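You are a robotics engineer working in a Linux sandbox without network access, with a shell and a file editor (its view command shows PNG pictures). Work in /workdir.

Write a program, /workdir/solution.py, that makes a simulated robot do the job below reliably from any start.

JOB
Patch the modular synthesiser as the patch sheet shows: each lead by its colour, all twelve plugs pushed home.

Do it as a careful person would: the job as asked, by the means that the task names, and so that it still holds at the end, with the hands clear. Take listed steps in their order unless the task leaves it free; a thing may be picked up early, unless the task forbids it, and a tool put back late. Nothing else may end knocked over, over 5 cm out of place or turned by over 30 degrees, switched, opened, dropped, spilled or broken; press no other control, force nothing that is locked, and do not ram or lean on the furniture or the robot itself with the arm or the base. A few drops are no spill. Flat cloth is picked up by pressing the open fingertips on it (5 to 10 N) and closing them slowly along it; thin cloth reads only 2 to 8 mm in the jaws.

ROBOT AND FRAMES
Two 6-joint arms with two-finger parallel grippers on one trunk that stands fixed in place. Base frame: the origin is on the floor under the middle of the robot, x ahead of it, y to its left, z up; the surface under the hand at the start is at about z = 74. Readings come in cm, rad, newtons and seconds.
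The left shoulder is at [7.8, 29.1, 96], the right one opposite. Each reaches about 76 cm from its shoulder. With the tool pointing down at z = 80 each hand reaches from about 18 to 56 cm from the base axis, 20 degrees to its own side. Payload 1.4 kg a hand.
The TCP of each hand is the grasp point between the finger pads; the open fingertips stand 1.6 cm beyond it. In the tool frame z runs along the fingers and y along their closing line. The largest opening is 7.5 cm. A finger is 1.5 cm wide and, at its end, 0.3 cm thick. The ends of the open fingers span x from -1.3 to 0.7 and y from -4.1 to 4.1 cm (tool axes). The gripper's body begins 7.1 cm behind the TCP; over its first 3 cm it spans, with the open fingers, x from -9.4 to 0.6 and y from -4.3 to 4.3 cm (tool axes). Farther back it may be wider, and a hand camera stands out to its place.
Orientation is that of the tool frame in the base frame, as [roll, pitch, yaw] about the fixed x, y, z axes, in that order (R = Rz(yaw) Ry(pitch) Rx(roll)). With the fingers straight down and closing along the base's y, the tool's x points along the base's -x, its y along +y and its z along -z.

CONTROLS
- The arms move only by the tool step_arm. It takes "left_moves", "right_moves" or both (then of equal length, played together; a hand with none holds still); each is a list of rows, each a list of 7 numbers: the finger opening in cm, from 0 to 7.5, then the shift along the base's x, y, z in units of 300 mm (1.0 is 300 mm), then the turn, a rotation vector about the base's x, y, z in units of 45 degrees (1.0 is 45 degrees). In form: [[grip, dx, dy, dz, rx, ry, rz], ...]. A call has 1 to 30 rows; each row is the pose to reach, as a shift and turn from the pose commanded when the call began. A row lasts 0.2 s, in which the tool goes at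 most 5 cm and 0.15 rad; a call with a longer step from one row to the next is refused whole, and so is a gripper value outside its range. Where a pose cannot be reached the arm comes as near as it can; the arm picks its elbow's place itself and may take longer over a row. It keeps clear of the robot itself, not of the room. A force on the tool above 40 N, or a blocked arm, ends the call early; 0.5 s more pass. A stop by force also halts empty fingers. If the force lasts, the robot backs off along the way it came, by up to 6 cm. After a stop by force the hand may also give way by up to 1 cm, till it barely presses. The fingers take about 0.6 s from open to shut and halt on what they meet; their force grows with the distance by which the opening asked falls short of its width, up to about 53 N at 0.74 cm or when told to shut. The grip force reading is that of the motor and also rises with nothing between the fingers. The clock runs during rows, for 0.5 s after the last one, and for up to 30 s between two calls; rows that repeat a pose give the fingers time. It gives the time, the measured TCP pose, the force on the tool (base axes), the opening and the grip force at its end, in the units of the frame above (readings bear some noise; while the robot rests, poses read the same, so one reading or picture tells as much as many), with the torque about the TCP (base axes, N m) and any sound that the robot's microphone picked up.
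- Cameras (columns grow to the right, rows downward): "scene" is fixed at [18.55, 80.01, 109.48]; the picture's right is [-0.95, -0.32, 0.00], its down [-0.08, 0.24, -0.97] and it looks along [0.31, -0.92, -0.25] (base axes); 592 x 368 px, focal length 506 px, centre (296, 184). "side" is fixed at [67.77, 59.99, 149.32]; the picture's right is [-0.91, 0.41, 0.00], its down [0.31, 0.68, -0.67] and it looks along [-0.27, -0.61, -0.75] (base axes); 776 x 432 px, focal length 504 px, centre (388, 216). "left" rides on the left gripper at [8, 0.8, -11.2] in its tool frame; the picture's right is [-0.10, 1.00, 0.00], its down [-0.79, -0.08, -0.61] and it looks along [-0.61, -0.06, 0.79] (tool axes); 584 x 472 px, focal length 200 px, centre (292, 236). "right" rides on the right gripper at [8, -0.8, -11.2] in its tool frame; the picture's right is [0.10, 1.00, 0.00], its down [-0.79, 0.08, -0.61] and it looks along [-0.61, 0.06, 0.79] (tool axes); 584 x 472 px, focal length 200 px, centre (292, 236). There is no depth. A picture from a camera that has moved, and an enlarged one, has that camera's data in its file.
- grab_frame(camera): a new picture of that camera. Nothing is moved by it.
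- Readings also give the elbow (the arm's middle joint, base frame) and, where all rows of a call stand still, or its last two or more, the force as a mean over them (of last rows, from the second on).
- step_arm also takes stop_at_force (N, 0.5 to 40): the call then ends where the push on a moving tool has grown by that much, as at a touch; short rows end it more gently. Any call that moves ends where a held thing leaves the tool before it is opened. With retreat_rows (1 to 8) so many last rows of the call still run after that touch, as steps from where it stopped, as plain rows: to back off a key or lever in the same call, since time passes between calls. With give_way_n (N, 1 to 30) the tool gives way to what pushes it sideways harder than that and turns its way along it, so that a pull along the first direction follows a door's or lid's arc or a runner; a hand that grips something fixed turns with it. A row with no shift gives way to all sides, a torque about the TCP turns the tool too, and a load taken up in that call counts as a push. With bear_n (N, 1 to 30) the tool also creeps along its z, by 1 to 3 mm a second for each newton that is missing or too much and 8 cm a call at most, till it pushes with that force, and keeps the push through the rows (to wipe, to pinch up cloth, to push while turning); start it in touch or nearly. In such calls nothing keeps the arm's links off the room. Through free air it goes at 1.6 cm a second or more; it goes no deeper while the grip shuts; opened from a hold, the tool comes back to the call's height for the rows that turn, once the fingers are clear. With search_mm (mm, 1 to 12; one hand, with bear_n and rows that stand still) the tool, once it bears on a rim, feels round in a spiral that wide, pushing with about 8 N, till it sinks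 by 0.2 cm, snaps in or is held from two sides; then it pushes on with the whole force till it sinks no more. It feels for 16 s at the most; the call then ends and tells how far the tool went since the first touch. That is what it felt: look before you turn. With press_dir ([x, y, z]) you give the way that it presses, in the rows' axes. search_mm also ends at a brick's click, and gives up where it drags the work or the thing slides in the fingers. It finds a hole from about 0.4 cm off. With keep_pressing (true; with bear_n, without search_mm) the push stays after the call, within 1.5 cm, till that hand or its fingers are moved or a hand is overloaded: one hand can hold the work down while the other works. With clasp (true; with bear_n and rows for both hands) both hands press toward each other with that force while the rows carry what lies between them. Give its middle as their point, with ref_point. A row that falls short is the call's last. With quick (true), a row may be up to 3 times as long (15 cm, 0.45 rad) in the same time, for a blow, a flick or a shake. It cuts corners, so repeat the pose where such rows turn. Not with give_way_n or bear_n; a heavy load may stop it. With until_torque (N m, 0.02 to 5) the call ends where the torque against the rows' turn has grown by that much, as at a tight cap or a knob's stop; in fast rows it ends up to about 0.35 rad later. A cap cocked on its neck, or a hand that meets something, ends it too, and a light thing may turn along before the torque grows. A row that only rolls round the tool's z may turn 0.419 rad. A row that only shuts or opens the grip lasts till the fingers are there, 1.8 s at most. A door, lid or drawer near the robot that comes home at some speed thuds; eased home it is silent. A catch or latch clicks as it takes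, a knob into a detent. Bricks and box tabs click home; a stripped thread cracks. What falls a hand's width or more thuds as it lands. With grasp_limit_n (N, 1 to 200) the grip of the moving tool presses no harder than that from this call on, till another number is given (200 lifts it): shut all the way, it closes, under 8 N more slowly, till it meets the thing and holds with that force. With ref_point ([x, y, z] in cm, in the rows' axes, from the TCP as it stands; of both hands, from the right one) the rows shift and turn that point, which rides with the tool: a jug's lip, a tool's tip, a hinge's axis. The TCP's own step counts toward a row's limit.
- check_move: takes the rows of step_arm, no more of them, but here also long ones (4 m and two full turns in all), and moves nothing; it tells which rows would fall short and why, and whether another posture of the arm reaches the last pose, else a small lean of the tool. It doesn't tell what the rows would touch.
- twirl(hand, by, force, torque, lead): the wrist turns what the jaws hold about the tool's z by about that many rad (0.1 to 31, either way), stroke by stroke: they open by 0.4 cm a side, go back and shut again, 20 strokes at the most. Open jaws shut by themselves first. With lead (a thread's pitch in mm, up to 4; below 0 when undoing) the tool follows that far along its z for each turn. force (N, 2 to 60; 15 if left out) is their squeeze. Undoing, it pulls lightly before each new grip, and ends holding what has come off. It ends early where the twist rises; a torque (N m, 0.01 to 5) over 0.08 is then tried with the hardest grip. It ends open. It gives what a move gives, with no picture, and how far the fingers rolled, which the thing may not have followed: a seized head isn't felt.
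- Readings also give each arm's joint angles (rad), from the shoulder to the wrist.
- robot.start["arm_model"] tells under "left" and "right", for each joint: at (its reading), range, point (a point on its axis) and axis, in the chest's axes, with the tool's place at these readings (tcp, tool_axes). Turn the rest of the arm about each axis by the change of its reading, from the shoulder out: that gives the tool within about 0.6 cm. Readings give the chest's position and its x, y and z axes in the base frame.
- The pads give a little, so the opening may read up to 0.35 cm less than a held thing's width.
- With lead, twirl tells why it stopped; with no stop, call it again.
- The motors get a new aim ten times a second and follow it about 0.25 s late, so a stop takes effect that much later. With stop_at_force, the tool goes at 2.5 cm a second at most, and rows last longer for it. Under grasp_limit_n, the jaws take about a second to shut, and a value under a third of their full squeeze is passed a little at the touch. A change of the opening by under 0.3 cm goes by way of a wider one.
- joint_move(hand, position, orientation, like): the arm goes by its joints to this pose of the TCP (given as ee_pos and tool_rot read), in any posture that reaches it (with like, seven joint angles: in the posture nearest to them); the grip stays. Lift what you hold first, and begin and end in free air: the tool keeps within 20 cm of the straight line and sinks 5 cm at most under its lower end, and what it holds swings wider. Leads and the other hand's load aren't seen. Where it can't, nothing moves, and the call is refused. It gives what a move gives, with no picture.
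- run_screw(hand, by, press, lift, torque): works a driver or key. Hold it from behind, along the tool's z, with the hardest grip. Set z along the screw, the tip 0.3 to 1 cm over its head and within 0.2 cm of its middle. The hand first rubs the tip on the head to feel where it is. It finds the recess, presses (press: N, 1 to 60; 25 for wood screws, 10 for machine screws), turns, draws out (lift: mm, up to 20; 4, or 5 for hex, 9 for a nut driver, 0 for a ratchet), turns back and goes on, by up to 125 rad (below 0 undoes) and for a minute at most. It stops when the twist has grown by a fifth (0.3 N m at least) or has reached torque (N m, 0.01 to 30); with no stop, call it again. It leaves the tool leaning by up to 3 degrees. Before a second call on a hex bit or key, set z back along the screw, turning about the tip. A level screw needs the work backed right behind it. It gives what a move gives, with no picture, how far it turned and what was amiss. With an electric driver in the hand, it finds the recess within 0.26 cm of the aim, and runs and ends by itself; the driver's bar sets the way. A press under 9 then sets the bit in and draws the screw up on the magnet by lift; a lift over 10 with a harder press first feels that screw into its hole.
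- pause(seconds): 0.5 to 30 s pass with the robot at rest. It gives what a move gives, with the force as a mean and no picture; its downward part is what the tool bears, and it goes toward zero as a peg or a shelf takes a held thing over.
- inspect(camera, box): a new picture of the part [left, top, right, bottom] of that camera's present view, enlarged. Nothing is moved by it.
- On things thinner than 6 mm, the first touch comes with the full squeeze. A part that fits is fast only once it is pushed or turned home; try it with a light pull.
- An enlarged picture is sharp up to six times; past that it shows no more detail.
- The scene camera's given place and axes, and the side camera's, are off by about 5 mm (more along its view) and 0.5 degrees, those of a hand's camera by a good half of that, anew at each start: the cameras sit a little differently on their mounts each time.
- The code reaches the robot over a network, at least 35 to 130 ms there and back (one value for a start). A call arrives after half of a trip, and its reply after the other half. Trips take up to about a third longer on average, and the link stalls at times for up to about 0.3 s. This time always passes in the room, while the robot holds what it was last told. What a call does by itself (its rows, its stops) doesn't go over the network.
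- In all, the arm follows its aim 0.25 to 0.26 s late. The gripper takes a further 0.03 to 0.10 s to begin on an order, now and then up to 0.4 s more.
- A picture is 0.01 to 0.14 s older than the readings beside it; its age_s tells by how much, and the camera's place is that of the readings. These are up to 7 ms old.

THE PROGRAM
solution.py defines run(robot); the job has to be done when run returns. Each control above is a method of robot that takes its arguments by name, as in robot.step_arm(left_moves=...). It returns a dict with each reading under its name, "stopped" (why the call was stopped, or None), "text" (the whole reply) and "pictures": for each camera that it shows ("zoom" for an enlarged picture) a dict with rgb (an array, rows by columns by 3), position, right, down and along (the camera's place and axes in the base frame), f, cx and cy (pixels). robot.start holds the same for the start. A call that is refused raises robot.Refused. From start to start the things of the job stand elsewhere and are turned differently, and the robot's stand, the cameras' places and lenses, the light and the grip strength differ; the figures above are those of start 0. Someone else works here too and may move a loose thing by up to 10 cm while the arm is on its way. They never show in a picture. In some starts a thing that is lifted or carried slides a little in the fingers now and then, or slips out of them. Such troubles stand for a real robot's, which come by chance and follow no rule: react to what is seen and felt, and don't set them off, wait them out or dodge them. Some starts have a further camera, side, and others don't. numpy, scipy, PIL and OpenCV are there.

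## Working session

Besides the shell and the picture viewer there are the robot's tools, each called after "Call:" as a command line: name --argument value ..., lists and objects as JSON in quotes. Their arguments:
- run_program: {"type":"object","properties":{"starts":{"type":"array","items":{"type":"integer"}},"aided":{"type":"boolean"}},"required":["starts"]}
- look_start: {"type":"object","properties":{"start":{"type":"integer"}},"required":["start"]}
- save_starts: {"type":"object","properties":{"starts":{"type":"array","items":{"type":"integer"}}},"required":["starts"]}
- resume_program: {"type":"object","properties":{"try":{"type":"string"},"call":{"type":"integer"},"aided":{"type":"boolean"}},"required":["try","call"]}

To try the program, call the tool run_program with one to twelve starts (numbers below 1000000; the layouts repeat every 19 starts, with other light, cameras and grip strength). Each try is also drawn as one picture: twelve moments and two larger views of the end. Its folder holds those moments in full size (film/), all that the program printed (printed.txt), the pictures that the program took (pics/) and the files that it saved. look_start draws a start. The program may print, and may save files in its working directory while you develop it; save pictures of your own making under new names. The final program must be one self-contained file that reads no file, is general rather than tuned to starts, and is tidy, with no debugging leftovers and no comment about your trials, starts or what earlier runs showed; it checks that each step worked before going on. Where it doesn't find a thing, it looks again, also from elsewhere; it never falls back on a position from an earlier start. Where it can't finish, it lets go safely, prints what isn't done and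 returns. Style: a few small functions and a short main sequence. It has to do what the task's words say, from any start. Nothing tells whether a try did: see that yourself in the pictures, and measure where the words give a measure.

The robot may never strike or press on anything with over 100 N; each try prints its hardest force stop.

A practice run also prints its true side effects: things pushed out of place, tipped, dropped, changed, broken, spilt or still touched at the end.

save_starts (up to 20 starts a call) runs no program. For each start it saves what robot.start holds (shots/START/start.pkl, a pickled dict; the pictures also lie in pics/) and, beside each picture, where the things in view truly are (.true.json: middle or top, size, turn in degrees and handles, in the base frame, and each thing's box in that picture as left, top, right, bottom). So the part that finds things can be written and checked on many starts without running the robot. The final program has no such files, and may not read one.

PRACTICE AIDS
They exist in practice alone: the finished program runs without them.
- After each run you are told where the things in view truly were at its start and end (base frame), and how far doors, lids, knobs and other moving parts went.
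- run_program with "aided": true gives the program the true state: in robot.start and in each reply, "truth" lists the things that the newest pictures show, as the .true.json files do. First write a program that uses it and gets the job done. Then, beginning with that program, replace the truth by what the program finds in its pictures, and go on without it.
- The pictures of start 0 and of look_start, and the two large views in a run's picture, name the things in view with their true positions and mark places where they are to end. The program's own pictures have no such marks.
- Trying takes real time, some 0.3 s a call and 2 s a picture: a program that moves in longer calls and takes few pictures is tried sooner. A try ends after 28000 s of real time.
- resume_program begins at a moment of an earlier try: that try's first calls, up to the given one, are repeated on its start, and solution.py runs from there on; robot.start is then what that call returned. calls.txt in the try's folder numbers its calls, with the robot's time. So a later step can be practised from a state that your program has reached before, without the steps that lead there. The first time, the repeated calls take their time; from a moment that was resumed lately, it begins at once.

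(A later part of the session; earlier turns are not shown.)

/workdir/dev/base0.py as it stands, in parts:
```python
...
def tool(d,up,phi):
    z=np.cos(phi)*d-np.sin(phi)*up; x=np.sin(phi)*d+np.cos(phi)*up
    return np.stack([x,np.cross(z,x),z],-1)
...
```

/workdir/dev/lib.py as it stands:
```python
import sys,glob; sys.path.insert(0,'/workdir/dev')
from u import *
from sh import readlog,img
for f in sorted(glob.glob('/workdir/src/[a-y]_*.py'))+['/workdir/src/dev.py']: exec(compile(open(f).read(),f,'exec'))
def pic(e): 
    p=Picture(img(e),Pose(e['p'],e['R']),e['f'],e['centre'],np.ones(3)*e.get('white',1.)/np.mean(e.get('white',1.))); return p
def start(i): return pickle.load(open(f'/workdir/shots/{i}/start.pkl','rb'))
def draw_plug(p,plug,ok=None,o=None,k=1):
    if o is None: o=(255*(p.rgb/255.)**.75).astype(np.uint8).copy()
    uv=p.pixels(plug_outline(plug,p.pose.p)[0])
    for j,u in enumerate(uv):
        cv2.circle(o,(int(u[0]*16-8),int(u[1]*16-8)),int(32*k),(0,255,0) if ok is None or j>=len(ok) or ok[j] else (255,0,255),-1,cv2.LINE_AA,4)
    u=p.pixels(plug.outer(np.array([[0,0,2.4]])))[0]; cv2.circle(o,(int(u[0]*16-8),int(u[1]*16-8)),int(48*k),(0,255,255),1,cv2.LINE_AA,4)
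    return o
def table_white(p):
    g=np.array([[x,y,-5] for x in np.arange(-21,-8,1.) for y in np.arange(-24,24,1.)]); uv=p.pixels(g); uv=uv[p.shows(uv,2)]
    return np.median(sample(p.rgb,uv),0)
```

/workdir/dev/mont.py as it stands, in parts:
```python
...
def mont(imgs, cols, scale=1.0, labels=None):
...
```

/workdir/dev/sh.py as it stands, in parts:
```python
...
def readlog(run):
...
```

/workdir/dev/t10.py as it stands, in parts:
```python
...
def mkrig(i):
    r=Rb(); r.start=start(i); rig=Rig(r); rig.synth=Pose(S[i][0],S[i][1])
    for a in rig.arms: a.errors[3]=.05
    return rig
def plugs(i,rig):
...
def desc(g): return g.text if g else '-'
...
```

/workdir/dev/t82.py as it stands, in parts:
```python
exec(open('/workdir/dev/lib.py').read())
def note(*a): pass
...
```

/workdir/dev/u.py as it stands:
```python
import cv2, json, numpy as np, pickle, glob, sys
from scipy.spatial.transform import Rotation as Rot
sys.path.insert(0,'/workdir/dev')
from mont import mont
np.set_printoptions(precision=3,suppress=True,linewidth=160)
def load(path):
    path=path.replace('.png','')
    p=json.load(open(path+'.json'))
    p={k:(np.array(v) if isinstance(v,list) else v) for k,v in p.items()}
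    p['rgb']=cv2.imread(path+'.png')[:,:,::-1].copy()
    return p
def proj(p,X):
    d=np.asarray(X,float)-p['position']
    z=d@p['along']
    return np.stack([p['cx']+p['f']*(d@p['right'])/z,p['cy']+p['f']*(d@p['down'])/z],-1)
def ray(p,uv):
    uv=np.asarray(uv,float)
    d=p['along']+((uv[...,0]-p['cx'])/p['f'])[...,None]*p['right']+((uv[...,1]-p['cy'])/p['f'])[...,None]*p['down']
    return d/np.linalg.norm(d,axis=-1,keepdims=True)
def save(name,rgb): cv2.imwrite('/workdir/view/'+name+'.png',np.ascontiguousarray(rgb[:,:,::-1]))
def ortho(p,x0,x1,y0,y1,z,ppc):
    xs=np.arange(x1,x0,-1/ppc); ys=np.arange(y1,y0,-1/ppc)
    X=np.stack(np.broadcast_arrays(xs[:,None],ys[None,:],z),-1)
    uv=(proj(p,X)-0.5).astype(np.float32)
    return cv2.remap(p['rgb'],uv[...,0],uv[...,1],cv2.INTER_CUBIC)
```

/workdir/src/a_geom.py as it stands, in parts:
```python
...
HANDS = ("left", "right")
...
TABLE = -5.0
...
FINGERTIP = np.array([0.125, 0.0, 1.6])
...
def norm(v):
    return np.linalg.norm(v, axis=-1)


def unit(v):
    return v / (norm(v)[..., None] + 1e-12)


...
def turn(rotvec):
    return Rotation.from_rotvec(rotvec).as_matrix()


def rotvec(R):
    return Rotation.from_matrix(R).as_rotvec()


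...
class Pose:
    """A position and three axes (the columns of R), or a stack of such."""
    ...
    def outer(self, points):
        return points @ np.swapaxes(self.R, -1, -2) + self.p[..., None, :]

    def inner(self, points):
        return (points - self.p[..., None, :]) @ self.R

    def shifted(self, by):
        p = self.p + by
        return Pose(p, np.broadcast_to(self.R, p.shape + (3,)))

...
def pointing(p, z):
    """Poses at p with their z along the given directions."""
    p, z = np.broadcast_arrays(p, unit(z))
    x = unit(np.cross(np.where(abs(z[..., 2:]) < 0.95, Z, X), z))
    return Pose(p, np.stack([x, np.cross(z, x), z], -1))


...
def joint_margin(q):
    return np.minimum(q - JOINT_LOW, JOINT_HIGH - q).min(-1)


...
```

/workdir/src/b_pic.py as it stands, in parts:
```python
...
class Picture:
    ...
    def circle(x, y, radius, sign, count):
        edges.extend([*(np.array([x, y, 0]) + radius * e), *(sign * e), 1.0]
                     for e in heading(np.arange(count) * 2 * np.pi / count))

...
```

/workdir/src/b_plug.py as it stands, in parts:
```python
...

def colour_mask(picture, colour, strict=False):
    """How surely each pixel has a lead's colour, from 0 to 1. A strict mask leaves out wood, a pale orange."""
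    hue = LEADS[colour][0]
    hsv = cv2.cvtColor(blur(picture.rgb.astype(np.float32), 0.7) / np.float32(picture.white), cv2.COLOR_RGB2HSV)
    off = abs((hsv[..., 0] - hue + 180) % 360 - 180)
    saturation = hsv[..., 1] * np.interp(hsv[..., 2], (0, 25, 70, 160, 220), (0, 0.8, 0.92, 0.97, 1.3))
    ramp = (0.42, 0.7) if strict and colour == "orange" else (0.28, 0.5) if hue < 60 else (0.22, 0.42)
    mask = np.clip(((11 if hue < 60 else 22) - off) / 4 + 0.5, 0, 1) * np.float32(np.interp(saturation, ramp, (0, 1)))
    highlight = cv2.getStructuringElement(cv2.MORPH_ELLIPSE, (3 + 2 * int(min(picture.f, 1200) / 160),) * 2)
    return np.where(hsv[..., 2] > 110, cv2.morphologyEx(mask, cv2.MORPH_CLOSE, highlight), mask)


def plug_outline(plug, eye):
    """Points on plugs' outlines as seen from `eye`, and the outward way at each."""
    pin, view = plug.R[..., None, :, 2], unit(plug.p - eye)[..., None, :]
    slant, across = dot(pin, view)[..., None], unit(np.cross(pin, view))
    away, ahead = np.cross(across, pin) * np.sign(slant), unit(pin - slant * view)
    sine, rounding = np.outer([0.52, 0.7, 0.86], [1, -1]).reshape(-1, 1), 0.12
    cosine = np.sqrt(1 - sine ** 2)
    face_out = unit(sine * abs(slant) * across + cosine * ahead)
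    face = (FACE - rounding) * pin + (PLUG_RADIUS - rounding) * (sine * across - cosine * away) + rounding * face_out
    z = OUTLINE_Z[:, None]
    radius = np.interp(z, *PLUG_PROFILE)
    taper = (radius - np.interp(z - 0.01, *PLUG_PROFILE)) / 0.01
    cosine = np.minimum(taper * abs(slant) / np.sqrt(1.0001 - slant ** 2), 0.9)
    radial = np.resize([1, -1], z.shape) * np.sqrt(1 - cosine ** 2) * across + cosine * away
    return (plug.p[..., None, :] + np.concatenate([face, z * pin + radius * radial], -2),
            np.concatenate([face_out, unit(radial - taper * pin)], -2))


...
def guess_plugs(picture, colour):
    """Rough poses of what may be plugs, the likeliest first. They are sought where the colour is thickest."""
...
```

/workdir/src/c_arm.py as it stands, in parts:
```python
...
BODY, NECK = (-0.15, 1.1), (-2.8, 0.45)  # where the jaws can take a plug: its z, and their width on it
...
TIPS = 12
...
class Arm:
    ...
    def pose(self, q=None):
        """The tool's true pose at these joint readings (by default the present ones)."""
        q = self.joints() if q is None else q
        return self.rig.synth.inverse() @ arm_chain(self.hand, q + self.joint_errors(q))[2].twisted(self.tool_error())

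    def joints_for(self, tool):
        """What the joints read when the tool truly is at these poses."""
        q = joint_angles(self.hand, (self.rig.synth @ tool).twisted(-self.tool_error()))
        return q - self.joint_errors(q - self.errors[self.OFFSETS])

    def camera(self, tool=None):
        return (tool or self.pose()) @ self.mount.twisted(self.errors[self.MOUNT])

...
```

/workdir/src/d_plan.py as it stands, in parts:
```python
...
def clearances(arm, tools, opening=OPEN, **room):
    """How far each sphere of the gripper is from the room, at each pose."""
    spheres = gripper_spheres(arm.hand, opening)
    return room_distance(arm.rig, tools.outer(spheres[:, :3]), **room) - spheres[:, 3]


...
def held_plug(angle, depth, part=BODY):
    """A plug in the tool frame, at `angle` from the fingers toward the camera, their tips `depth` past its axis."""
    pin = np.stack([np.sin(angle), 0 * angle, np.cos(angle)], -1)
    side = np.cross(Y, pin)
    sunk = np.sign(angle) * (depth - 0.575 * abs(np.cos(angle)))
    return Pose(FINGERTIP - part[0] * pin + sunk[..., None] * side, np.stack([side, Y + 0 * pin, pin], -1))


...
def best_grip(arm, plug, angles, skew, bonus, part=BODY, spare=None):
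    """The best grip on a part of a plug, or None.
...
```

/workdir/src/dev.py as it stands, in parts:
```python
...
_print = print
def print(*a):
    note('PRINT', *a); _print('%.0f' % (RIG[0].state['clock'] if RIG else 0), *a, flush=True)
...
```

View /workdir/view/a.png

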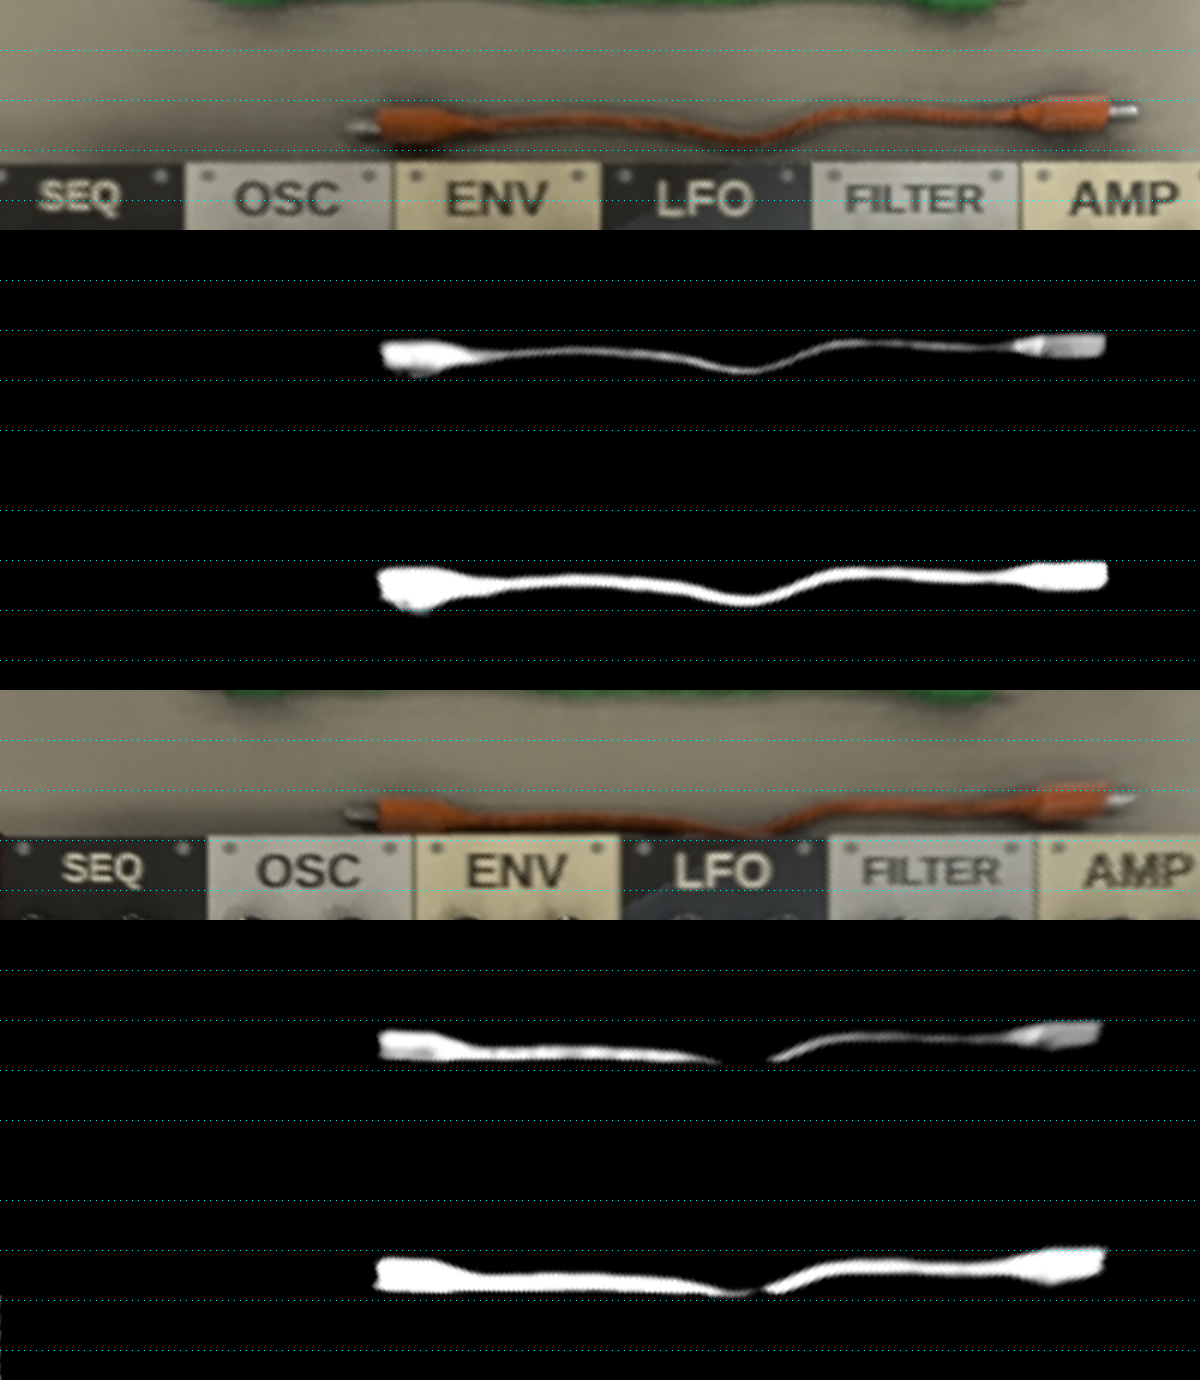

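```bash
cd /workdir; cat > dev/t83.py <<'E'
exec(open('/workdir/dev/t10.py').read().split("if __name__")[0])
def note(*a): pass
def plan_nudge(arm, plug, along, inset, h=0.55):
    rng=arm.rig.random
    n=60000
    z=unit(rng.normal(0,1,(n,3))); z[:,2]=-abs(z[:,2])
    R=pointing(0*z,z).R@turn(np.outer(rng.uniform(-np.pi,np.pi,n),Z))
    tip=plug.p+along*plug.R[:,2]-inset*X; tip[2]=TABLE+h
    tools=Pose(tip-R@FINGERTIP,R).shifted(-np.outer(abs(R[:,0,0])*.575+abs(R[:,0,1])*.3,X))
    m=joint_margin(arm.joints_for(tools)); tools=tools[m>0.0][:4000]; m=m[m>0][:4000]
    if not len(m): return
    g=clearances(arm,tools,0)[:,TIPS:].min(1)
    k=np.argmax(g+2*np.minimum(m,.1)); t=tools[k]
    _print('   ',arm.hand,along,'gap %.2f margin %.2f'%(g[k],m[k]),'z',t.R[:,2],'x',t.R[:,0],'cam',arm.camera(t).p,'end margin %.2f'%joint_margin(arm.joints_for(t.shifted(2.5*X))),arm.joints_for(t))
for i in map(int,sys.argv[1:]):
    rig=mkrig(i); _print(rig.synth.p,np.degrees(rotvec(rig.synth.R)))
    for c,P in plugs(i,rig).items():
        for p in P:
            if 8<p.p[0]<12:
                _print(i,c,p.p)
                for a in rig.arms:
                    for along,inset in ((0,.75),(1.9,.35),(-3,.35)): plan_nudge(a,p,along,inset)
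E
python3 dev/t83.py 0 4
```

```text
[53.82  7.75 79.  ] [0.  0.  0.7]
0 orange [11.11  7.91 -4.4 ]
    left 0 gap -0.22 margin 0.11 z [ 0.14 -0.52 -0.84] x [ 0.23  0.85 -0.48] cam [10.75 21.    2.75] end margin -0.23 [-0.16  1.34  0.58  0.91 -0.51  1.53]
    left 1.9 gap 0.08 margin 0.10 z [ 0.24 -0.05 -0.97] x [-0.11 -0.99  0.03] cam [5.74 2.83 7.95] end margin -0.23 [-0.13  1.34  0.57  0.93 -0.02 -1.61]
    left -3 gap -0.04 margin 0.03 z [ 0.28 -0.01 -0.96] x [-0.13 -0.99 -0.03] cam [ 5.06 -2.6   7.32] end margin -0.23 [-0.23  1.38  0.5   0.93  0.06 -1.67]
    right 0 gap -2.81 margin 0.08 z [ 0.74  0.3  -0.61] x [-0.38  0.93 -0.  ] cam [-2.82 11.31  2.61] end margin -0.23 [ 0.66  1.53  0.55  0.1  -0.21  1.73]
    right 1.9 gap -3.76 margin 0.03 z [ 0.49  0.7  -0.52] x [ 0.81 -0.58 -0.01] cam [10.64 -3.36  2.75] end margin -0.23 [ 0.69  1.6   0.5  -0.01  0.24 -1.71]
    right -3 gap -2.06 margin 0.05 z [ 0.67  0.26 -0.69] x [-0.33  0.94  0.04] cam [-1.24  8.92  4.11] end margin -0.23 [ 0.62  1.51  0.52  0.27 -0.17  1.78]
0 orange [ 11.51 -18.49  -4.4 ]
    left 0 gap -1.69 margin 0.01 z [ 0.39 -0.62 -0.68] x [ 0.59  0.74 -0.33] cam [10.35 -5.11  2.25] end margin -0.23 [-0.6   1.5   0.48  0.33 -0.28  1.38]
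    left 1.9 gap -2.17 margin 0.06 z [ 0.46 -0.6  -0.66] x [ 0.74  0.66 -0.09] cam [11.   -7.97  3.88] end margin -0.23 [-0.64  1.51  0.53  0.22 -0.2   1.63]
    left -3 gap -1.28 margin 0.08 z [ 0.5  -0.5  -0.71] x [ 0.28  0.87 -0.42] cam [ 7.12 -2.37  1.78] end margin -0.23 [-0.59  1.45  0.55  0.32 -0.12  1.07]
    right 0 gap -0.07 margin 0.14 z [ 0.35  0.63 -0.69] x [-0.93  0.16 -0.33] cam [ -1.61 -25.82   1.22] end margin -0.23 [0.13 1.41 0.61 0.52 0.63 0.34]
    right 1.9 gap 0.49 margin 0.33 z [ 0.4   0.63 -0.67] x [-0.85  0.52 -0.02] cam [ -1.49 -24.64   3.37] end margin -0.23 [0.07 1.36 0.8  0.36 0.65 0.79]
    right -3 gap -0.13 margin 0.14 z [ 0.35  0.76 -0.56] x [-0.93  0.22 -0.28] cam [ -1.2  -23.83  -0.24] end margin -0.23 [0.13 1.47 0.61 0.34 0.79 0.49]
[50.37  0.15 79.  ] [0.   0.   2.74]
4 orange [ 11.32 -13.    -4.4 ]
    left 0 gap -1.25 margin 0.10 z [ 0.28 -0.65 -0.71] x [ 0.61  0.69 -0.39] cam [11.99  0.44  2.01] end margin -0.23 [-0.63  1.43  0.57  0.37 -0.34  1.35]
    left 1.9 gap -1.77 margin 0.07 z [ 0.36 -0.67 -0.65] x [ 0.52  0.72 -0.45] cam [10.58 -0.81  0.83] end margin -0.23 [-0.66  1.47  0.54  0.26 -0.28  1.17]
    left -3 gap -0.90 margin 0.13 z [ 0.43 -0.51 -0.75] x [ 0.26  0.86 -0.43] cam [8.   3.29 2.07] end margin -0.23 [-0.64  1.4   0.6   0.37 -0.12  0.99]
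    right 0 gap 0.17 margin 0.11 z [ 0.19 -0.07 -0.98] x [-0.03  1.   -0.08] cam [ 6.78 -4.28  7.24] end margin -0.23 [ 0.27  1.33  0.58  1.02 -0.11  1.74]
    right 1.9 gap 0.38 margin 0.15 z [ 0.18 -0.   -0.98] x [-0.05  1.   -0.01] cam [ 7.03 -7.06  7.84] end margin -0.23 [ 0.21  1.31  0.62  0.98 -0.03  1.68]
    right -3 gap 0.32 margin 0.07 z [ 0.19  0.14 -0.97] x [-0.09  0.99  0.12] cam [ 6.8  -4.03  8.72] end margin -0.23 [0.25 1.37 0.54 0.97 0.09 1.71]
```

```bash
cd /workdir; cat > dev/t84.py <<'E'
# orange guesses in survey pictures with different strict ramps
exec(open('/workdir/dev/lib.py').read())
def note(*a): pass
import inspect,os
src=open('src/b_plug.py').read(); cm=src[src.index('def colour_mask'):src.index('def plug_outline')]
P=[]
for d in sorted(glob.glob('runs/020*')+glob.glob('runs/019*')+glob.glob('runs/017*')):
    L=readlog(os.path.basename(d)); k=0
    for i in sorted(L) if isinstance(L,dict) else range(len(L)):
        e=L[i]
        if e['cam'] in HANDS and e['tag']=='located' and e['p'][2]>19 and e['f']<260 and not e['seated'] and k<4:
            S=Pose(*e['synth']); T=[S.inner(np.array([t['centre']]))[0] for t in e['truth'] or [] if t['name']=='orange plug']
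            P.append((d[-8:],i,pic(e),T)); k+=1
_print(len(P))
for ramp in ('(0.42, 0.7)','(0.42, 0.62)','(0.38, 0.58)','(0.34, 0.55)'):
    exec(cm.replace('(0.42, 0.7)',ramp)); hit=tot=false=0; hist=np.zeros(8,int)
    for d,i,p,T in P:
        G=guess_plugs(p,'orange')[:4]; hist[len(G)]+=1
        for t in T: tot+=1; hit+=any(norm(np.cross(g.p-t,unit(t-p.pose.p)))<1.5 for g in G)
    _print(ramp,hit,tot,hist)
E
python3 dev/t84.py
```

```text
144
(0.42, 0.7) 3 5 [35 23 78  8  0  0  0  0]
(0.42, 0.62) 3 5 [26 28 78 12  0  0  0  0]
(0.38, 0.58) 3 5 [26 27 77 13  1  0  0  0]
(0.34, 0.55) 3 5 [22 26 69 22  5  0  0  0]
```

```bash
cd /workdir; cat > dev/t85.py <<'E'
exec(open('/workdir/dev/t10.py').read().split("if __name__")[0])
def note(*a): pass
PIN=(2.0,0.35)
for i in map(int,sys.argv[1:]):
    rig=mkrig(i)
    for c,P in plugs(i,rig).items():
        if c not in ('orange','green'): continue
        for p in P:
            if p.p[0]>12.3: continue
            for part in (BODY,NECK,PIN):
              for rep in range(2):
                G=[best_grip(a,p,(-2.6,2.6),0.6,lambda angle:-20.0*(abs(angle)<.4),part) for a in rig.arms]; g=max([g for g in G if g],key=lambda g:g.merit,default=None)
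                _print(i,c,p.p[:2],part,desc(g),*((g.tool.R[:,2],g.arm.camera(g.tool).p) if g else ()))
E
python3 dev/t85.py 0 4
```

```text
0 orange [11.11  7.91] (-0.15, 1.1) l phi121 tilt14 skew-1 e0.29 aside-0.40 gap-0.15 fault0.15 m-2.4 [ 0.21 -0.52 -0.83] [10.7  21.05  2.45]
0 orange [11.11  7.91] (-0.15, 1.1) l phi118 tilt12 skew5 e0.64 aside-0.40 gap-0.36 fault0.33 m-3.0 [ 0.24 -0.47 -0.85] [ 9.33 20.7   2.42]
0 orange [11.11  7.91] (-2.8, 0.45) NECK l phi118 tilt12 skew6 e0.49 aside-0.40 gap-0.11 fault0.10 m-1.3 [ 0.25 -0.48 -0.84] [ 9.15 18.07  2.48]
0 orange [11.11  7.91] (-2.8, 0.45) NECK l phi119 tilt14 skew1 e0.21 aside-0.40 gap0.03 fault0.00 m-1.2 [ 0.23 -0.49 -0.84] [10.03 18.2   2.78]
0 orange [11.11  7.91] (2.0, 0.35) l phi121 tilt8 skew10 e0.63 aside-0.39 gap-0.16 fault0.17 m-1.4 [ 0.24 -0.51 -0.83] [ 8.61 23.1   1.73]
0 orange [11.11  7.91] (2.0, 0.35) l phi117 tilt13 skew1 e0.59 aside-0.34 gap-0.08 fault0.09 m-0.3 [ 0.23 -0.45 -0.86] [ 9.94 22.64  3.  ]
0 orange [ 11.51 -18.49] (-0.15, 1.1) r phi127 tilt-16 skew-2 e0.54 aside0.39 gap-0.13 fault0.17 m-1.4 [ 0.24  0.62 -0.75] [ 10.83 -32.46   0.39]
0 orange [ 11.51 -18.49] (-0.15, 1.1) r phi139 tilt-19 skew1 e0.45 aside0.36 gap-0.04 fault0.11 m-1.1 [ 0.19  0.77 -0.61] [ 12.45 -33.14  -2.  ]
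0 orange [ 11.51 -18.49] (-2.8, 0.45) NECK r phi124 tilt-23 skew7 e0.61 aside0.29 gap-0.15 fault0.17 m-1.4 [ 0.25  0.57 -0.78] [ 12.08 -29.23   1.82]
0 orange [ 11.51 -18.49] (-2.8, 0.45) NECK r phi125 tilt-22 skew7 e0.52 aside0.40 gap-0.08 fault0.09 m-1.3 [ 0.24  0.58 -0.78] [ 12.22 -29.35   1.65]
0 orange [ 11.51 -18.49] (2.0, 0.35) r phi131 tilt-15 skew-4 e0.44 aside0.35 gap0.54 fault0.00 m2.7 [ 0.25  0.66 -0.71] [ 10.52 -34.87  -0.39]
0 orange [ 11.51 -18.49] (2.0, 0.35) r phi131 tilt-14 skew-5 e0.49 aside0.31 gap0.51 fault0.01 m2.9 [ 0.25  0.66 -0.71] [ 10.27 -34.86  -0.49]
4 orange [ 11.32 -13.  ] (-0.15, 1.1) r phi120 tilt-10 skew1 e0.47 aside0.36 gap0.06 fault0.01 m0.3 [ 0.16  0.5  -0.85] [ 10.99 -26.03   2.57]
4 orange [ 11.32 -13.  ] (-0.15, 1.1) r phi120 tilt-13 skew9 e0.18 aside0.17 gap0.10 fault0.00 m-0.4 [ 0.14  0.5  -0.86] [ 12.13 -25.86   3.16]
4 orange [ 11.32 -13.  ] (-2.8, 0.45) NECK r phi112 tilt-13 skew-1 e0.47 aside0.40 gap0.26 fault0.00 m1.8 [ 0.24  0.37 -0.9 ] [  9.81 -22.28   4.03]
4 orange [ 11.32 -13.  ] (-2.8, 0.45) NECK r phi120 tilt-16 skew12 e0.48 aside0.40 gap0.26 fault0.00 m1.6 [ 0.16  0.49 -0.86] [ 12.89 -23.07   3.11]
4 orange [ 11.32 -13.  ] (2.0, 0.35) r phi115 tilt-10 skew0 e0.44 aside0.37 gap0.30 fault0.00 m2.2 [ 0.19  0.41 -0.89] [ 10.16 -27.49   3.6 ]
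4 orange [ 11.32 -13.  ] (2.0, 0.35) r phi129 tilt-14 skew10 e0.48 aside0.40 gap0.29 fault0.00 m1.9 [ 0.12  0.62 -0.78] [ 12.97 -28.88   1.06]
```

```bash
cd /workdir; cat dev/last.py; cat > dev/t86.py <<'E'
exec(open('/workdir/dev/lib.py').read())
import os
def recs(f):
    with open(f,'rb') as h:
        while 1:
            try: yield pickle.load(h)
            except EOFError: return
ims=[];names=[]
COL=dict(orange=(255,140,0),red=(220,0,0),yellow=(230,220,0),blue=(0,60,255),green=(0,200,0),purple=(170,60,220))
for d in sorted(sum((glob.glob(f'runs/{r}*') for r in sys.argv[1:]),[])):
    t=[float(l[:6]) for l in open(d+'/notes.txt') if '===== plug_in' in l]
    L=[r for r in recs(d+'/log.pkl') if r['kind']=='lying' and (not t or r['clock']<=t[0]+.1)][-1]['lying']
    g=L['green']; out=[]
    for c in ('orange','red','yellow','blue'):
        if len(g) and len(L[c]): D=norm(g[:,None,:2]-L[c][:,:2]).min(1); out.append('%s %.1f/%d'%(c[0],D.min(),(D<.8).sum()))
    _print(d[-3:],*out)
    im=np.full((200,540,3),40,np.uint8)
    for c,P in L.items():
        for p in P: cv2.circle(im,(int(270-10*p[1]),int(-10*(p[0]+5))),3,COL[c],-1)
    ims.append(im); names.append(d[-3:])
save('a',mont(ims,3,1,names))
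E
python3 dev/t86.py 020 019
```

```text
# last located front survey of each run
import sys; sys.path.insert(0,'/workdir/dev')
exec(open('/workdir/dev/lib.py').read())
ims=[];names=[]
for d in sorted(glob.glob(f'/workdir/runs/{sys.argv[1]}*')):
    L=readlog(d.split('/')[-1]); T=float(sys.argv[2]) if len(sys.argv)>2 else 1e9
    e=[e for e in L if e['tag']=='located' and e['p'][2]>18 and e['p'][0]<-8 and e['clock']<T][-1]; p=pic(e)
    G=grid(np.arange(10,-27,-.125),np.arange(32,-32,-.125),[-4.7]).reshape(296,512,3)
    o=sample(p.rgb,p.pixels(G.reshape(-1,3)).reshape(296,512,2)); ims.append((255*(o/255.)**.7).astype(np.uint8)); names.append(d[-3:]+' %.0f'%e['clock'])
save('a',mont(ims,3,1,names))
t76
t77 o 3.5/0 r 9.1/0 y 5.1/0 b 0.7/6
t78 o 1.4/0 r 0.7/1 y 0.0/25 b 0.0/12
t81 o 0.0/8 r 4.9/0 y 0.0/9 b 0.0/26
t82 o 0.0/15 r 1.4/0 y 0.0/37 b 0.0/8
t83 o 0.0/17 r 4.2/0 y 0.0/13 b 0.0/30
t85 o 1.0/0 r 4.9/0 y 2.1/0 b 0.0/24
t86 o 0.7/5 r 4.2/0 y 0.0/10 b 0.0/40
t89 o 4.2/0 r 7.1/0 y 2.8/0 b 0.0/21
t90 o 0.0/9 r 1.0/0 y 0.0/22 b 0.0/14
t91 o 2.1/0 r 2.1/0 y 4.1/0 b 0.0/26
t94 o 2.1/0 r 2.8/0 y 2.8/0 b 1.4/0
100 o 0.0/25 r 5.6/0 y 0.0/26 b 0.0/22
101 o 0.0/9 r 0.0/2 y 0.0/11 b 0.0/45
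102 o 0.0/17 r 2.1/0 y 0.0/9 b 0.0/3
103 o 0.7/4 r 3.5/0 y 0.7/13 b 0.0/32
104 o 2.8/0 r 4.4/0 y 7.7/0 b 4.2/0
105 o 1.4/0 r 1.4/0 y 2.1/0 b 0.0/57
106 o 1.4/0 r 8.4/0 y 6.3/0 b 4.2/0
t95 r 4.9/0 y 2.1/0 b 0.0/31
t96 o 1.0/0 r 1.0/0 y 5.6/0 b 1.0/0
t97 o 1.0/0 r 1.4/0 y 1.4/0 b 0.0/28
t98 o 0.7/1 r 2.9/0 y 0.7/2 b 2.1/0
t99 o 0.0/8 r 1.4/0 y 0.0/6 b 3.8/0
```

View /workdir/view/a.png

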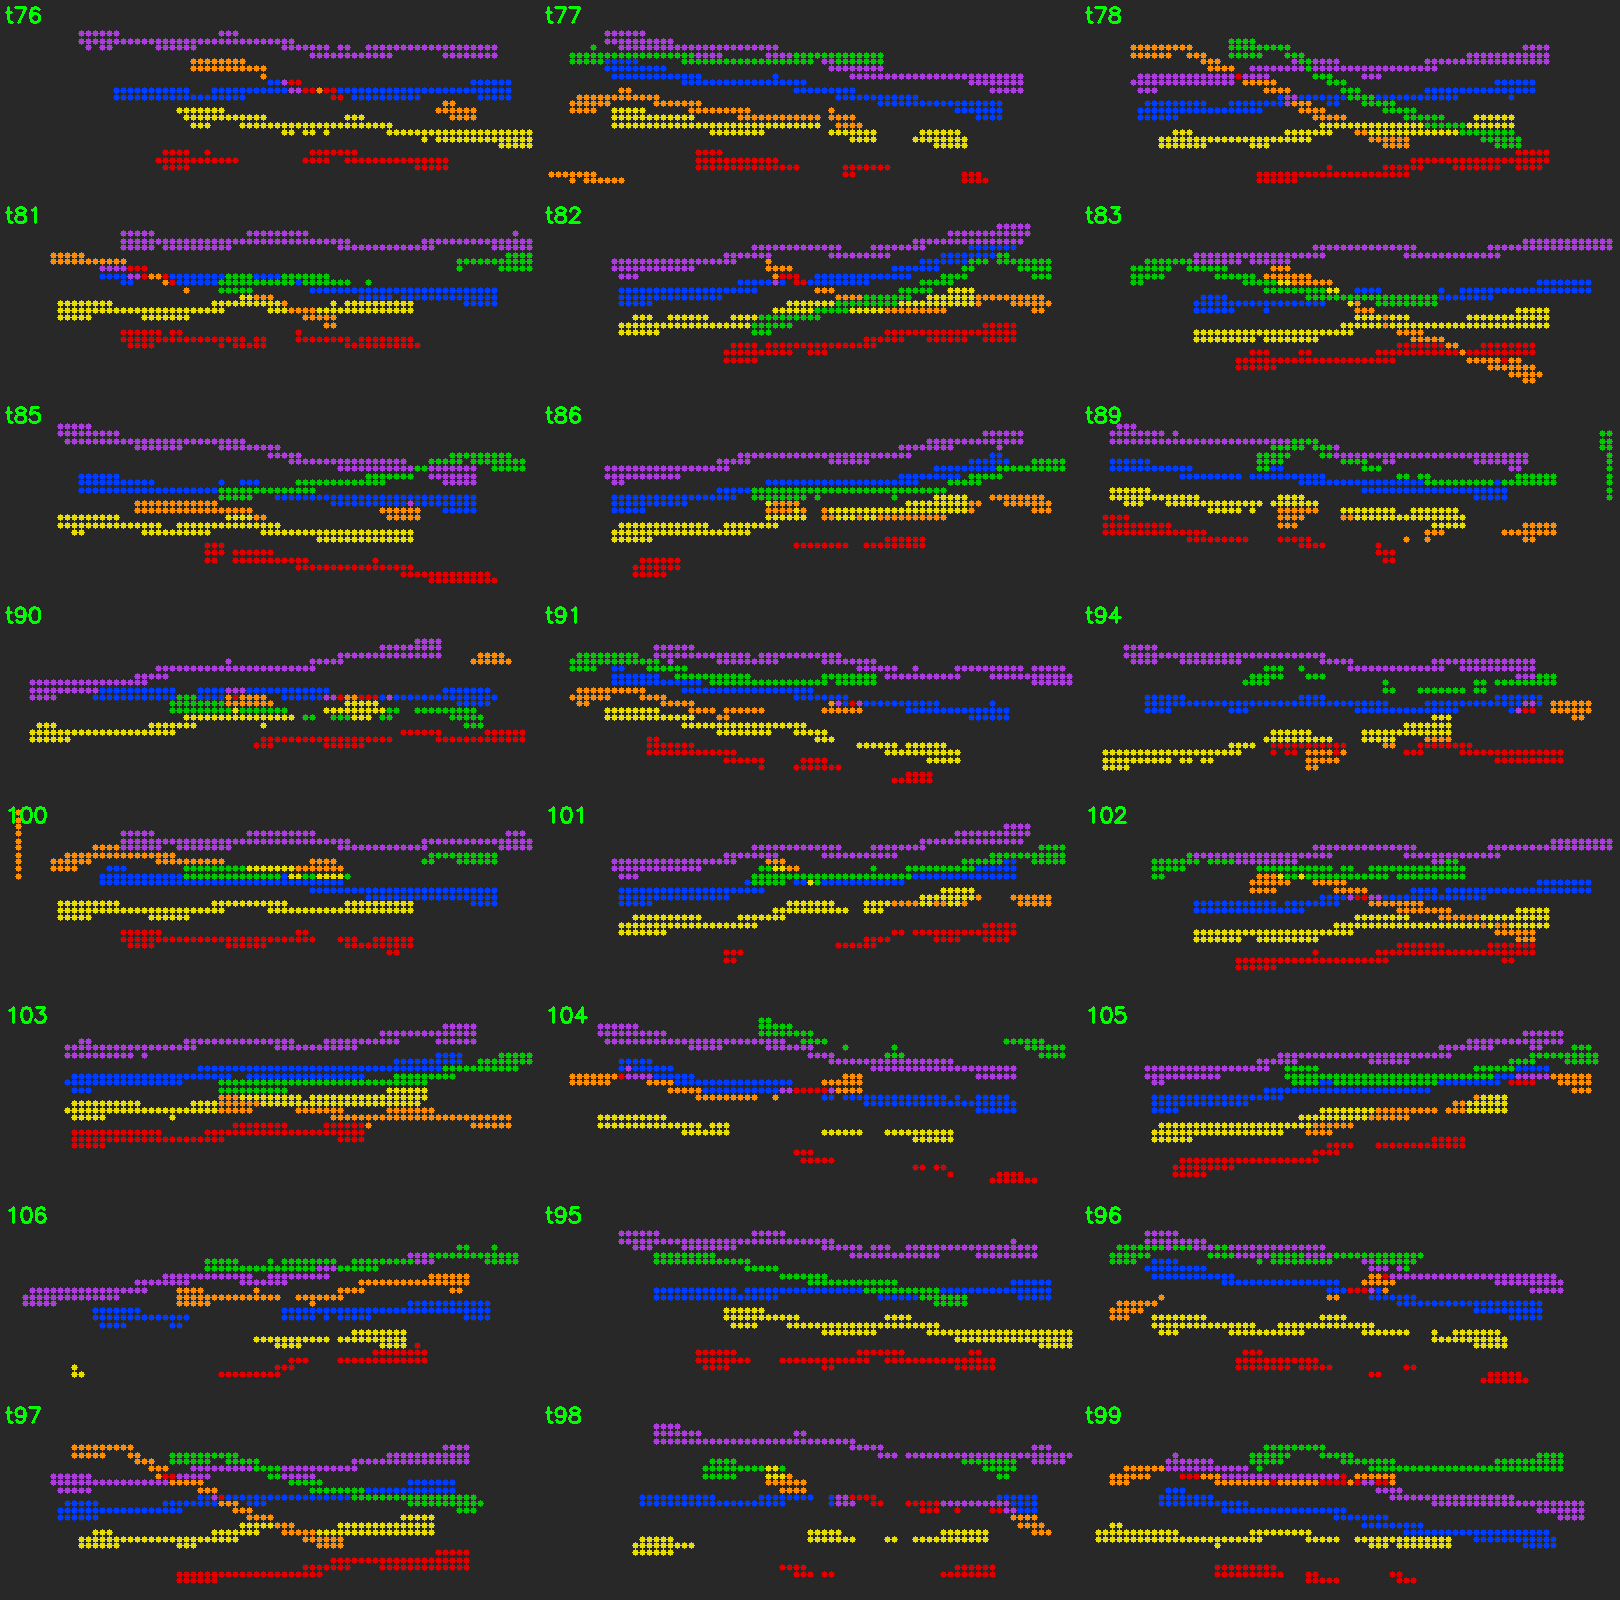

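```bash
cd /workdir; cat > dev/t87.py <<'E'
import sys,glob,re,numpy as np
np.set_printoptions(precision=1,suppress=True)
def V(s): return [np.array(m.split(),float) for m in re.findall(r'\[([^\]]*)\]',s)]
for d in sorted(sum((glob.glob(f'/workdir/runs/{r}*') for r in sys.argv[1:]),[])):
    L=open(d+'/notes.txt').read().split('\n'); wait=0
    for i,l in enumerate(L):
        b=l[7:]
        if '=====' in b:
            if wait==2 and F:
                n=dict(orange=22,green=24)[col]; tail=pl[0]-(n+8)*pl[1]; end=pl[0]-(n+4.4)*pl[1]; f=max(F,key=lambda p:np.linalg.norm(p-pl[0]))
                print(d[-3:],col[:3],ch,'head',pl[0][:2],'land',tail[:2],'end',end[:2],'got',f[:2],'dx %.1f'%(f[0]-end[0]))
            st=b.split()[1:]; F=[]; wait=2*(wait==1)
        if b.startswith('  choice') and not L[i-1][7:].startswith('  choice') and not wait: ch=' '.join(b.replace('NECK ','N').split()[2:6])
        if b.startswith('place') and not wait: pl=V(b)
        if ' laid ' in b and st[0]=='fetch': wait=1; col=st[1]
        if b.startswith('found'): F.append(V(b)[0])
E
python3 dev/t87.py 020 019 | sort -k2,2 -k3,3 | sed 's/  */ /g'
```

```text
102 gre l phi-95 tilt0 skew0 head [-11. 19.] land [-11. -13.] end [-11. -9.4] got [-12.1 -9.8] dx -1.1
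t95 gre l phi131 tilt2 skew43 head [-11. 13.] land [-11. -19.] end [-11. -15.4] got [-15. -14.] dx -4.0
t96 gre l phi130 tilt3 skew40 head [-11. 23.] land [-11. -9.] end [-11. -5.4] got [-11. -5.8] dx -0.0
t97 gre l phi-97 tilt0 skew2 head [-11. 9.] land [-11. -23.] end [-11. -19.4] got [-15.4 -19.2] dx -4.4
t99 gre l phi140 tilt1 skew19 head [-11. 9.] land [-11. -23.] end [-11. -19.4] got [-11.3 -19.5] dx -0.3
100 gre r phi131 tilt-14 skew-27 head [-11. -21.] land [-11. 11.] end [-11. 7.4] got [-12.2 7.6] dx -1.2
101 gre r phi126 tilt-13 skew-40 head [-11. -23.] land [-11. 9.] end [-11. 5.4] got [-12.8 4.4] dx -1.8
103 gre r phi125 tilt-11 skew-51 head [-11. -23.] land [-11. 9.] end [-11. 5.4] got [-13.7 3.8] dx -2.7
104 gre r phi124 tilt-5 skew-49 head [-11. -23.] land [-11. 9.] end [-11. 5.4] got [-8. 4.] dx 3.0
105 gre r phi131 tilt-24 skew-24 head [-11. -23.] land [-11. 9.] end [-11. 5.4] got [-12.4 5.1] dx -1.4
106 gre r phi129 tilt-10 skew-33 head [-11. -23.] land [-11. 9.] end [-11. 5.4] got [-11.8 5.4] dx -0.8
t98 gre r phi128 tilt0 skew-37 head [-12. -19.] land [-12. 13.] end [-12. 9.4] got [-12. 9.2] dx 0.0
t76 ora Nl phi126 tilt16 skew-3 head [-12. 7.] land [-16.2 -22.7] end [-15.7 -19.1] got [-16.2 -19.3] dx -0.6
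t90 ora Nr phi115 tilt-20 skew3 head [-12. -23.] land [-16.2 6.7] end [-15.7 3.1] got [-15.2 3.5] dx 0.5
100 ora l phi128 tilt0 skew41 head [-13. 21.] land [-13. -9.] end [-13. -5.4] got [-12.1 -5.7] dx 0.9
102 ora l phi-81 tilt0 skew0 head [-13. 9.] land [-13. -21.] end [-13. -17.4] got [-18. -16.8] dx -5.0
104 ora l phi123 tilt10 skew24 head [-13. 23.] land [-13. -7.] end [-13. -3.4] got [-13.4 -3.9] dx -0.4
t77 ora l phi138 tilt24 skew2 head [-16. 23.] land [-16. -7.] end [-16. -3.4] got [-16.8 -3.8] dx -0.8
t78 ora l phi-47 tilt0 skew1 head [-10. 21.] land [-14.2 -8.7] end [-13.7 -5.1] got [-19.1 -4.3] dx -5.4
t81 ora l phi126 tilt-2 skew51 head [-12. 21.] land [-16.2 -8.7] end [-15.7 -5.1] got [-16.9 -5.3] dx -1.2
t83 ora l phi-76 tilt0 skew1 head [-13. 7.] land [-17.2 -22.7] end [-16.7 -19.1] got [-22.1 -17.3] dx -5.4
t85 ora l phi138 tilt-2 skew33 head [-16. 13.] land [-16. -17.] end [-16. -13.4] got [-15.8 12.4] dx 0.2
t89 ora l phi107 tilt0 skew-1 head [-17. 7.] land [-17. -23.] end [-17. -19.4] got [-18. -18.9] dx -1.0
t91 ora l phi143 tilt-6 skew34 head [-16. 23.] land [-16. -7.] end [-16. -3.4] got [-15.9 -3.8] dx 0.1
t96 ora l phi136 tilt13 skew9 head [-17. 23.] land [-12.8 -6.7] end [-13.3 -3.1] got [-13.2 -3.4] dx 0.1
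t97 ora l phi-53 tilt0 skew0 head [-10. 19.] land [-14.2 -10.7] end [-13.7 -7.1] got [-19.1 -5.9] dx -5.4
t99 ora l phi129 tilt8 skew0 head [-13. 23.] land [-13. -7.] end [-13. -3.4] got [-12.8 -3.5] dx 0.2
101 ora r phi129 tilt-13 skew-11 head [-16. -23.] land [-11.8 6.7] end [-12.3 3.1] got [-11.9 3.4] dx 0.4
103 ora r phi123 tilt-17 skew-29 head [-17. -23.] land [-12.8 6.7] end [-13.3 3.1] got [-15.5 4.2] dx -2.2
105 ora r phi-98 tilt21 skew0 head [-13. -23.] land [-13. 7.] end [-13. 3.4] got [-17.6 3.2] dx -4.6
106 ora r phi122 tilt-11 skew-18 head [-13. -19.] land [-13. 11.] end [-13. 7.4] got [-14.7 8.1] dx -1.7
t82 ora r phi126 tilt0 skew-39 head [-16. -23.] land [-16. 7.] end [-16. 3.4] got [-12.8 3.8] dx 3.2
t86 ora r phi129 tilt-4 skew-26 head [-16. -23.] land [-16. 7.] end [-16. 3.4] got [-15.6 3.4] dx 0.4
t94 ora r phi127 tilt-3 skew-51 head [-16. -23.] land [-16. 7.] end [-16. 3.4] got [-21. 3.5] dx -5.0
t98 ora r phi113 tilt-8 skew0 head [-18. -23.] land [-13.8 6.7] end [-14.3 3.1] got [-13. 3.3] dx 1.3
```

```bash
cd /workdir; cat > dev/t88.py <<'E'
exec(open('/workdir/dev/lib.py').read())
import os,re
out=[]
for d in sorted(sum((glob.glob(f'runs/{r}*') for r in sys.argv[1:]),[])):
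    L=readlog(os.path.basename(d)); N=open(d+'/notes.txt').read().split('\n'); ch=None
    for i,l in enumerate(N):
        b=l[7:]
        if b.startswith('  choice') and not N[i-1][7:].startswith('  choice'): ch=b.replace('NECK ','').split()[2:6]
        if '=====' in b: col=b.split()[2]
        if b.startswith('place'): pl=b
        if ' hang ' in b:
            e=L[int(b.split()[1])]; T=Pose(*e['tool']); phi=np.radians(float(ch[1][3:])); P=T@held_plug(phi,.5)
            _print(d[-3:],col[:3],*ch[:2],'plug',P.p.round(1),'pin',P.R[:,2].round(1),'z',T.R[:,2].round(1),pl[5:].split(']')[0].split()[:3],'#',b.split()[1])
E
python3 dev/t88.py 020 | sed 's/  */ /g' | sort -k2,2 -k3,3
```

```text
102 gre l phi-95 plug [-11.3 -8.2 37.8] pin [ 0.2 0.9 -0.3] z [ 0.4 -0.4 -0.8] ['[-11.', '19.', '-4.4'] # 23
t95 gre l phi100 plug [-10.3 -18.9 38.3] pin [ 0.2 0.8 -0.6] z [ 0.5 -0.7 -0.5] ['[-11.', '9.', '-4.4'] # 206
t95 gre l phi131 plug [-10.7 -14.3 37.2] pin [ 0. 1. -0.2] z [ 0.2 -0.8 -0.5] ['[-11.', '13.', '-4.4'] # 42
t96 gre l phi130 plug [-10.3 -4.3 38.2] pin [ 0.1 0.9 -0.4] z [ 0.2 -0.9 -0.4] ['[-11.', '23.', '-4.4'] # 24
t97 gre l phi-97 plug [-12.2 -18.1 37.1] pin [ 0.4 0.9 -0.2] z [ 0.3 -0.5 -0.8] ['[-11.', '9.', '-4.4'] # 29
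t97 gre l phi111 plug [-11.1 -18.9 37.7] pin [ 0. 0.7 -0.7] z [-0. -0.9 -0.4] ['[-11.', '9.', '-4.4'] # 360
t99 gre l phi140 plug [-10.7 -18.4 38.2] pin [ 0.1 0.9 -0.4] z [ 0.1 -0.9 -0.3] ['[-11.', '9.', '-4.4'] # 22
100 gre r phi131 plug [-10.4 6.2 38.4] pin [ 0. -1. -0.2] z [ 0.2 0.8 -0.5] ['[-11.', '-21.', '-4.4'] # 34
101 gre r phi126 plug [-11.1 4.2 37.2] pin [ 0. -1. -0.2] z [ 0.2 0.7 -0.6] ['[-11.', '-23.', '-4.4'] # 26
103 gre r phi125 plug [-11. 3.9 37.9] pin [ 0. -1. -0.2] z [ 0.3 0.7 -0.6] ['[-11.', '-23.', '-4.4'] # 32
104 gre r phi108 plug [-10.4 4.5 37.5] pin [ 0.1 -0.9 -0.4] z [ 0.5 0.6 -0.6] ['[-11.', '-23.', '-4.4'] # 115
104 gre r phi124 plug [-10.3 4.3 38.6] pin [ 0.1 -1. -0.3] z [ 0.3 0.8 -0.6] ['[-11.', '-23.', '-4.4'] # 24
105 gre r phi131 plug [-10.4 4.4 38.4] pin [ 0.1 -0.9 -0.4] z [ 0.2 0.9 -0.4] ['[-11.', '-23.', '-4.4'] # 25
106 gre r phi129 plug [-10.7 3.8 38.1] pin [ 0. -1. -0.2] z [ 0.3 0.7 -0.6] ['[-11.', '-23.', '-4.4'] # 23
t98 gre r phi128 plug [-11.9 7.9 38.6] pin [ 0. -1. -0.2] z [ 0.2 0.7 -0.6] ['[-12.', '-19.', '-4.4'] # 22
100 ora l phi128 plug [-12.8 -4.2 36.5] pin [ 0. 1. -0.2] z [ 0.2 -0.8 -0.6] ['[-13.', '21.', '-4.4'] # 10
102 ora l phi-81 plug [-14.4 -16.4 35.1] pin [ 0.5 0.8 -0.3] z [ 0.4 -0.4 -0.8] ['[-13.', '9.', '-4.4'] # 9
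104 ora l phi123 plug [-12.4 -2.3 35.8] pin [ 0. 1. -0.3] z [ 0.2 -0.7 -0.6] ['[-13.', '23.', '-4.4'] # 10
t95 ora l phi110 plug [-12.6 -12. 36.2] pin [-0.1 0.9 -0.4] z [ 0.4 -0.6 -0.7] ['[-17.', '13.', '-4.4'] # 71
t96 ora l phi136 plug [-13.2 -1.8 36.3] pin [-0.1 1. -0.1] z [ 0.2 -0.8 -0.6] ['[-17.', '23.', '-4.4'] # 9
t97 ora l phi-53 plug [-14.2 -6.6 34.7] pin [ 0.7 0.6 -0.4] z [ 0.6 -0.2 -0.8] ['[-10.', '19.', '-4.4'] # 13
t99 ora l phi129 plug [-12.2 -2.1 36.4] pin [ 0. 1. -0.2] z [ 0.2 -0.8 -0.6] ['[-13.', '23.', '-4.4'] # 8
101 ora r phi129 plug [-11.7 1.8 36.4] pin [-0.1 -1. -0.1] z [ 0.2 0.7 -0.7] ['[-16.', '-23.', '-4.4'] # 10
103 ora r phi123 plug [-13.1 2.2 36. ] pin [-0.1 -1. -0.2] z [ 0.3 0.7 -0.7] ['[-17.', '-23.', '-4.4'] # 9
105 ora r phi-98 plug [-13.8 2.4 35.9] pin [ 0.4 -0.9 -0.2] z [ 0.3 0.5 -0.8] ['[-13.', '-23.', '-4.4'] # 8
106 ora r phi122 plug [-12.1 6.2 36.1] pin [ 0. -1. -0.2] z [ 0.3 0.7 -0.7] ['[-13.', '-19.', '-4.4'] # 8
t98 ora r phi113 plug [-13.9 2.2 36.4] pin [-0.1 -1. -0.3] z [ 0.3 0.6 -0.7] ['[-18.', '-23.', '-4.4'] # 8
t97 pur l phi-98 plug [-6.6 16.5 61.1] pin [-0.4 -0. 0.9] z [ 0.1 -1. -0.1] ['[-18.', '-7.', '-4.4'] # 244
```

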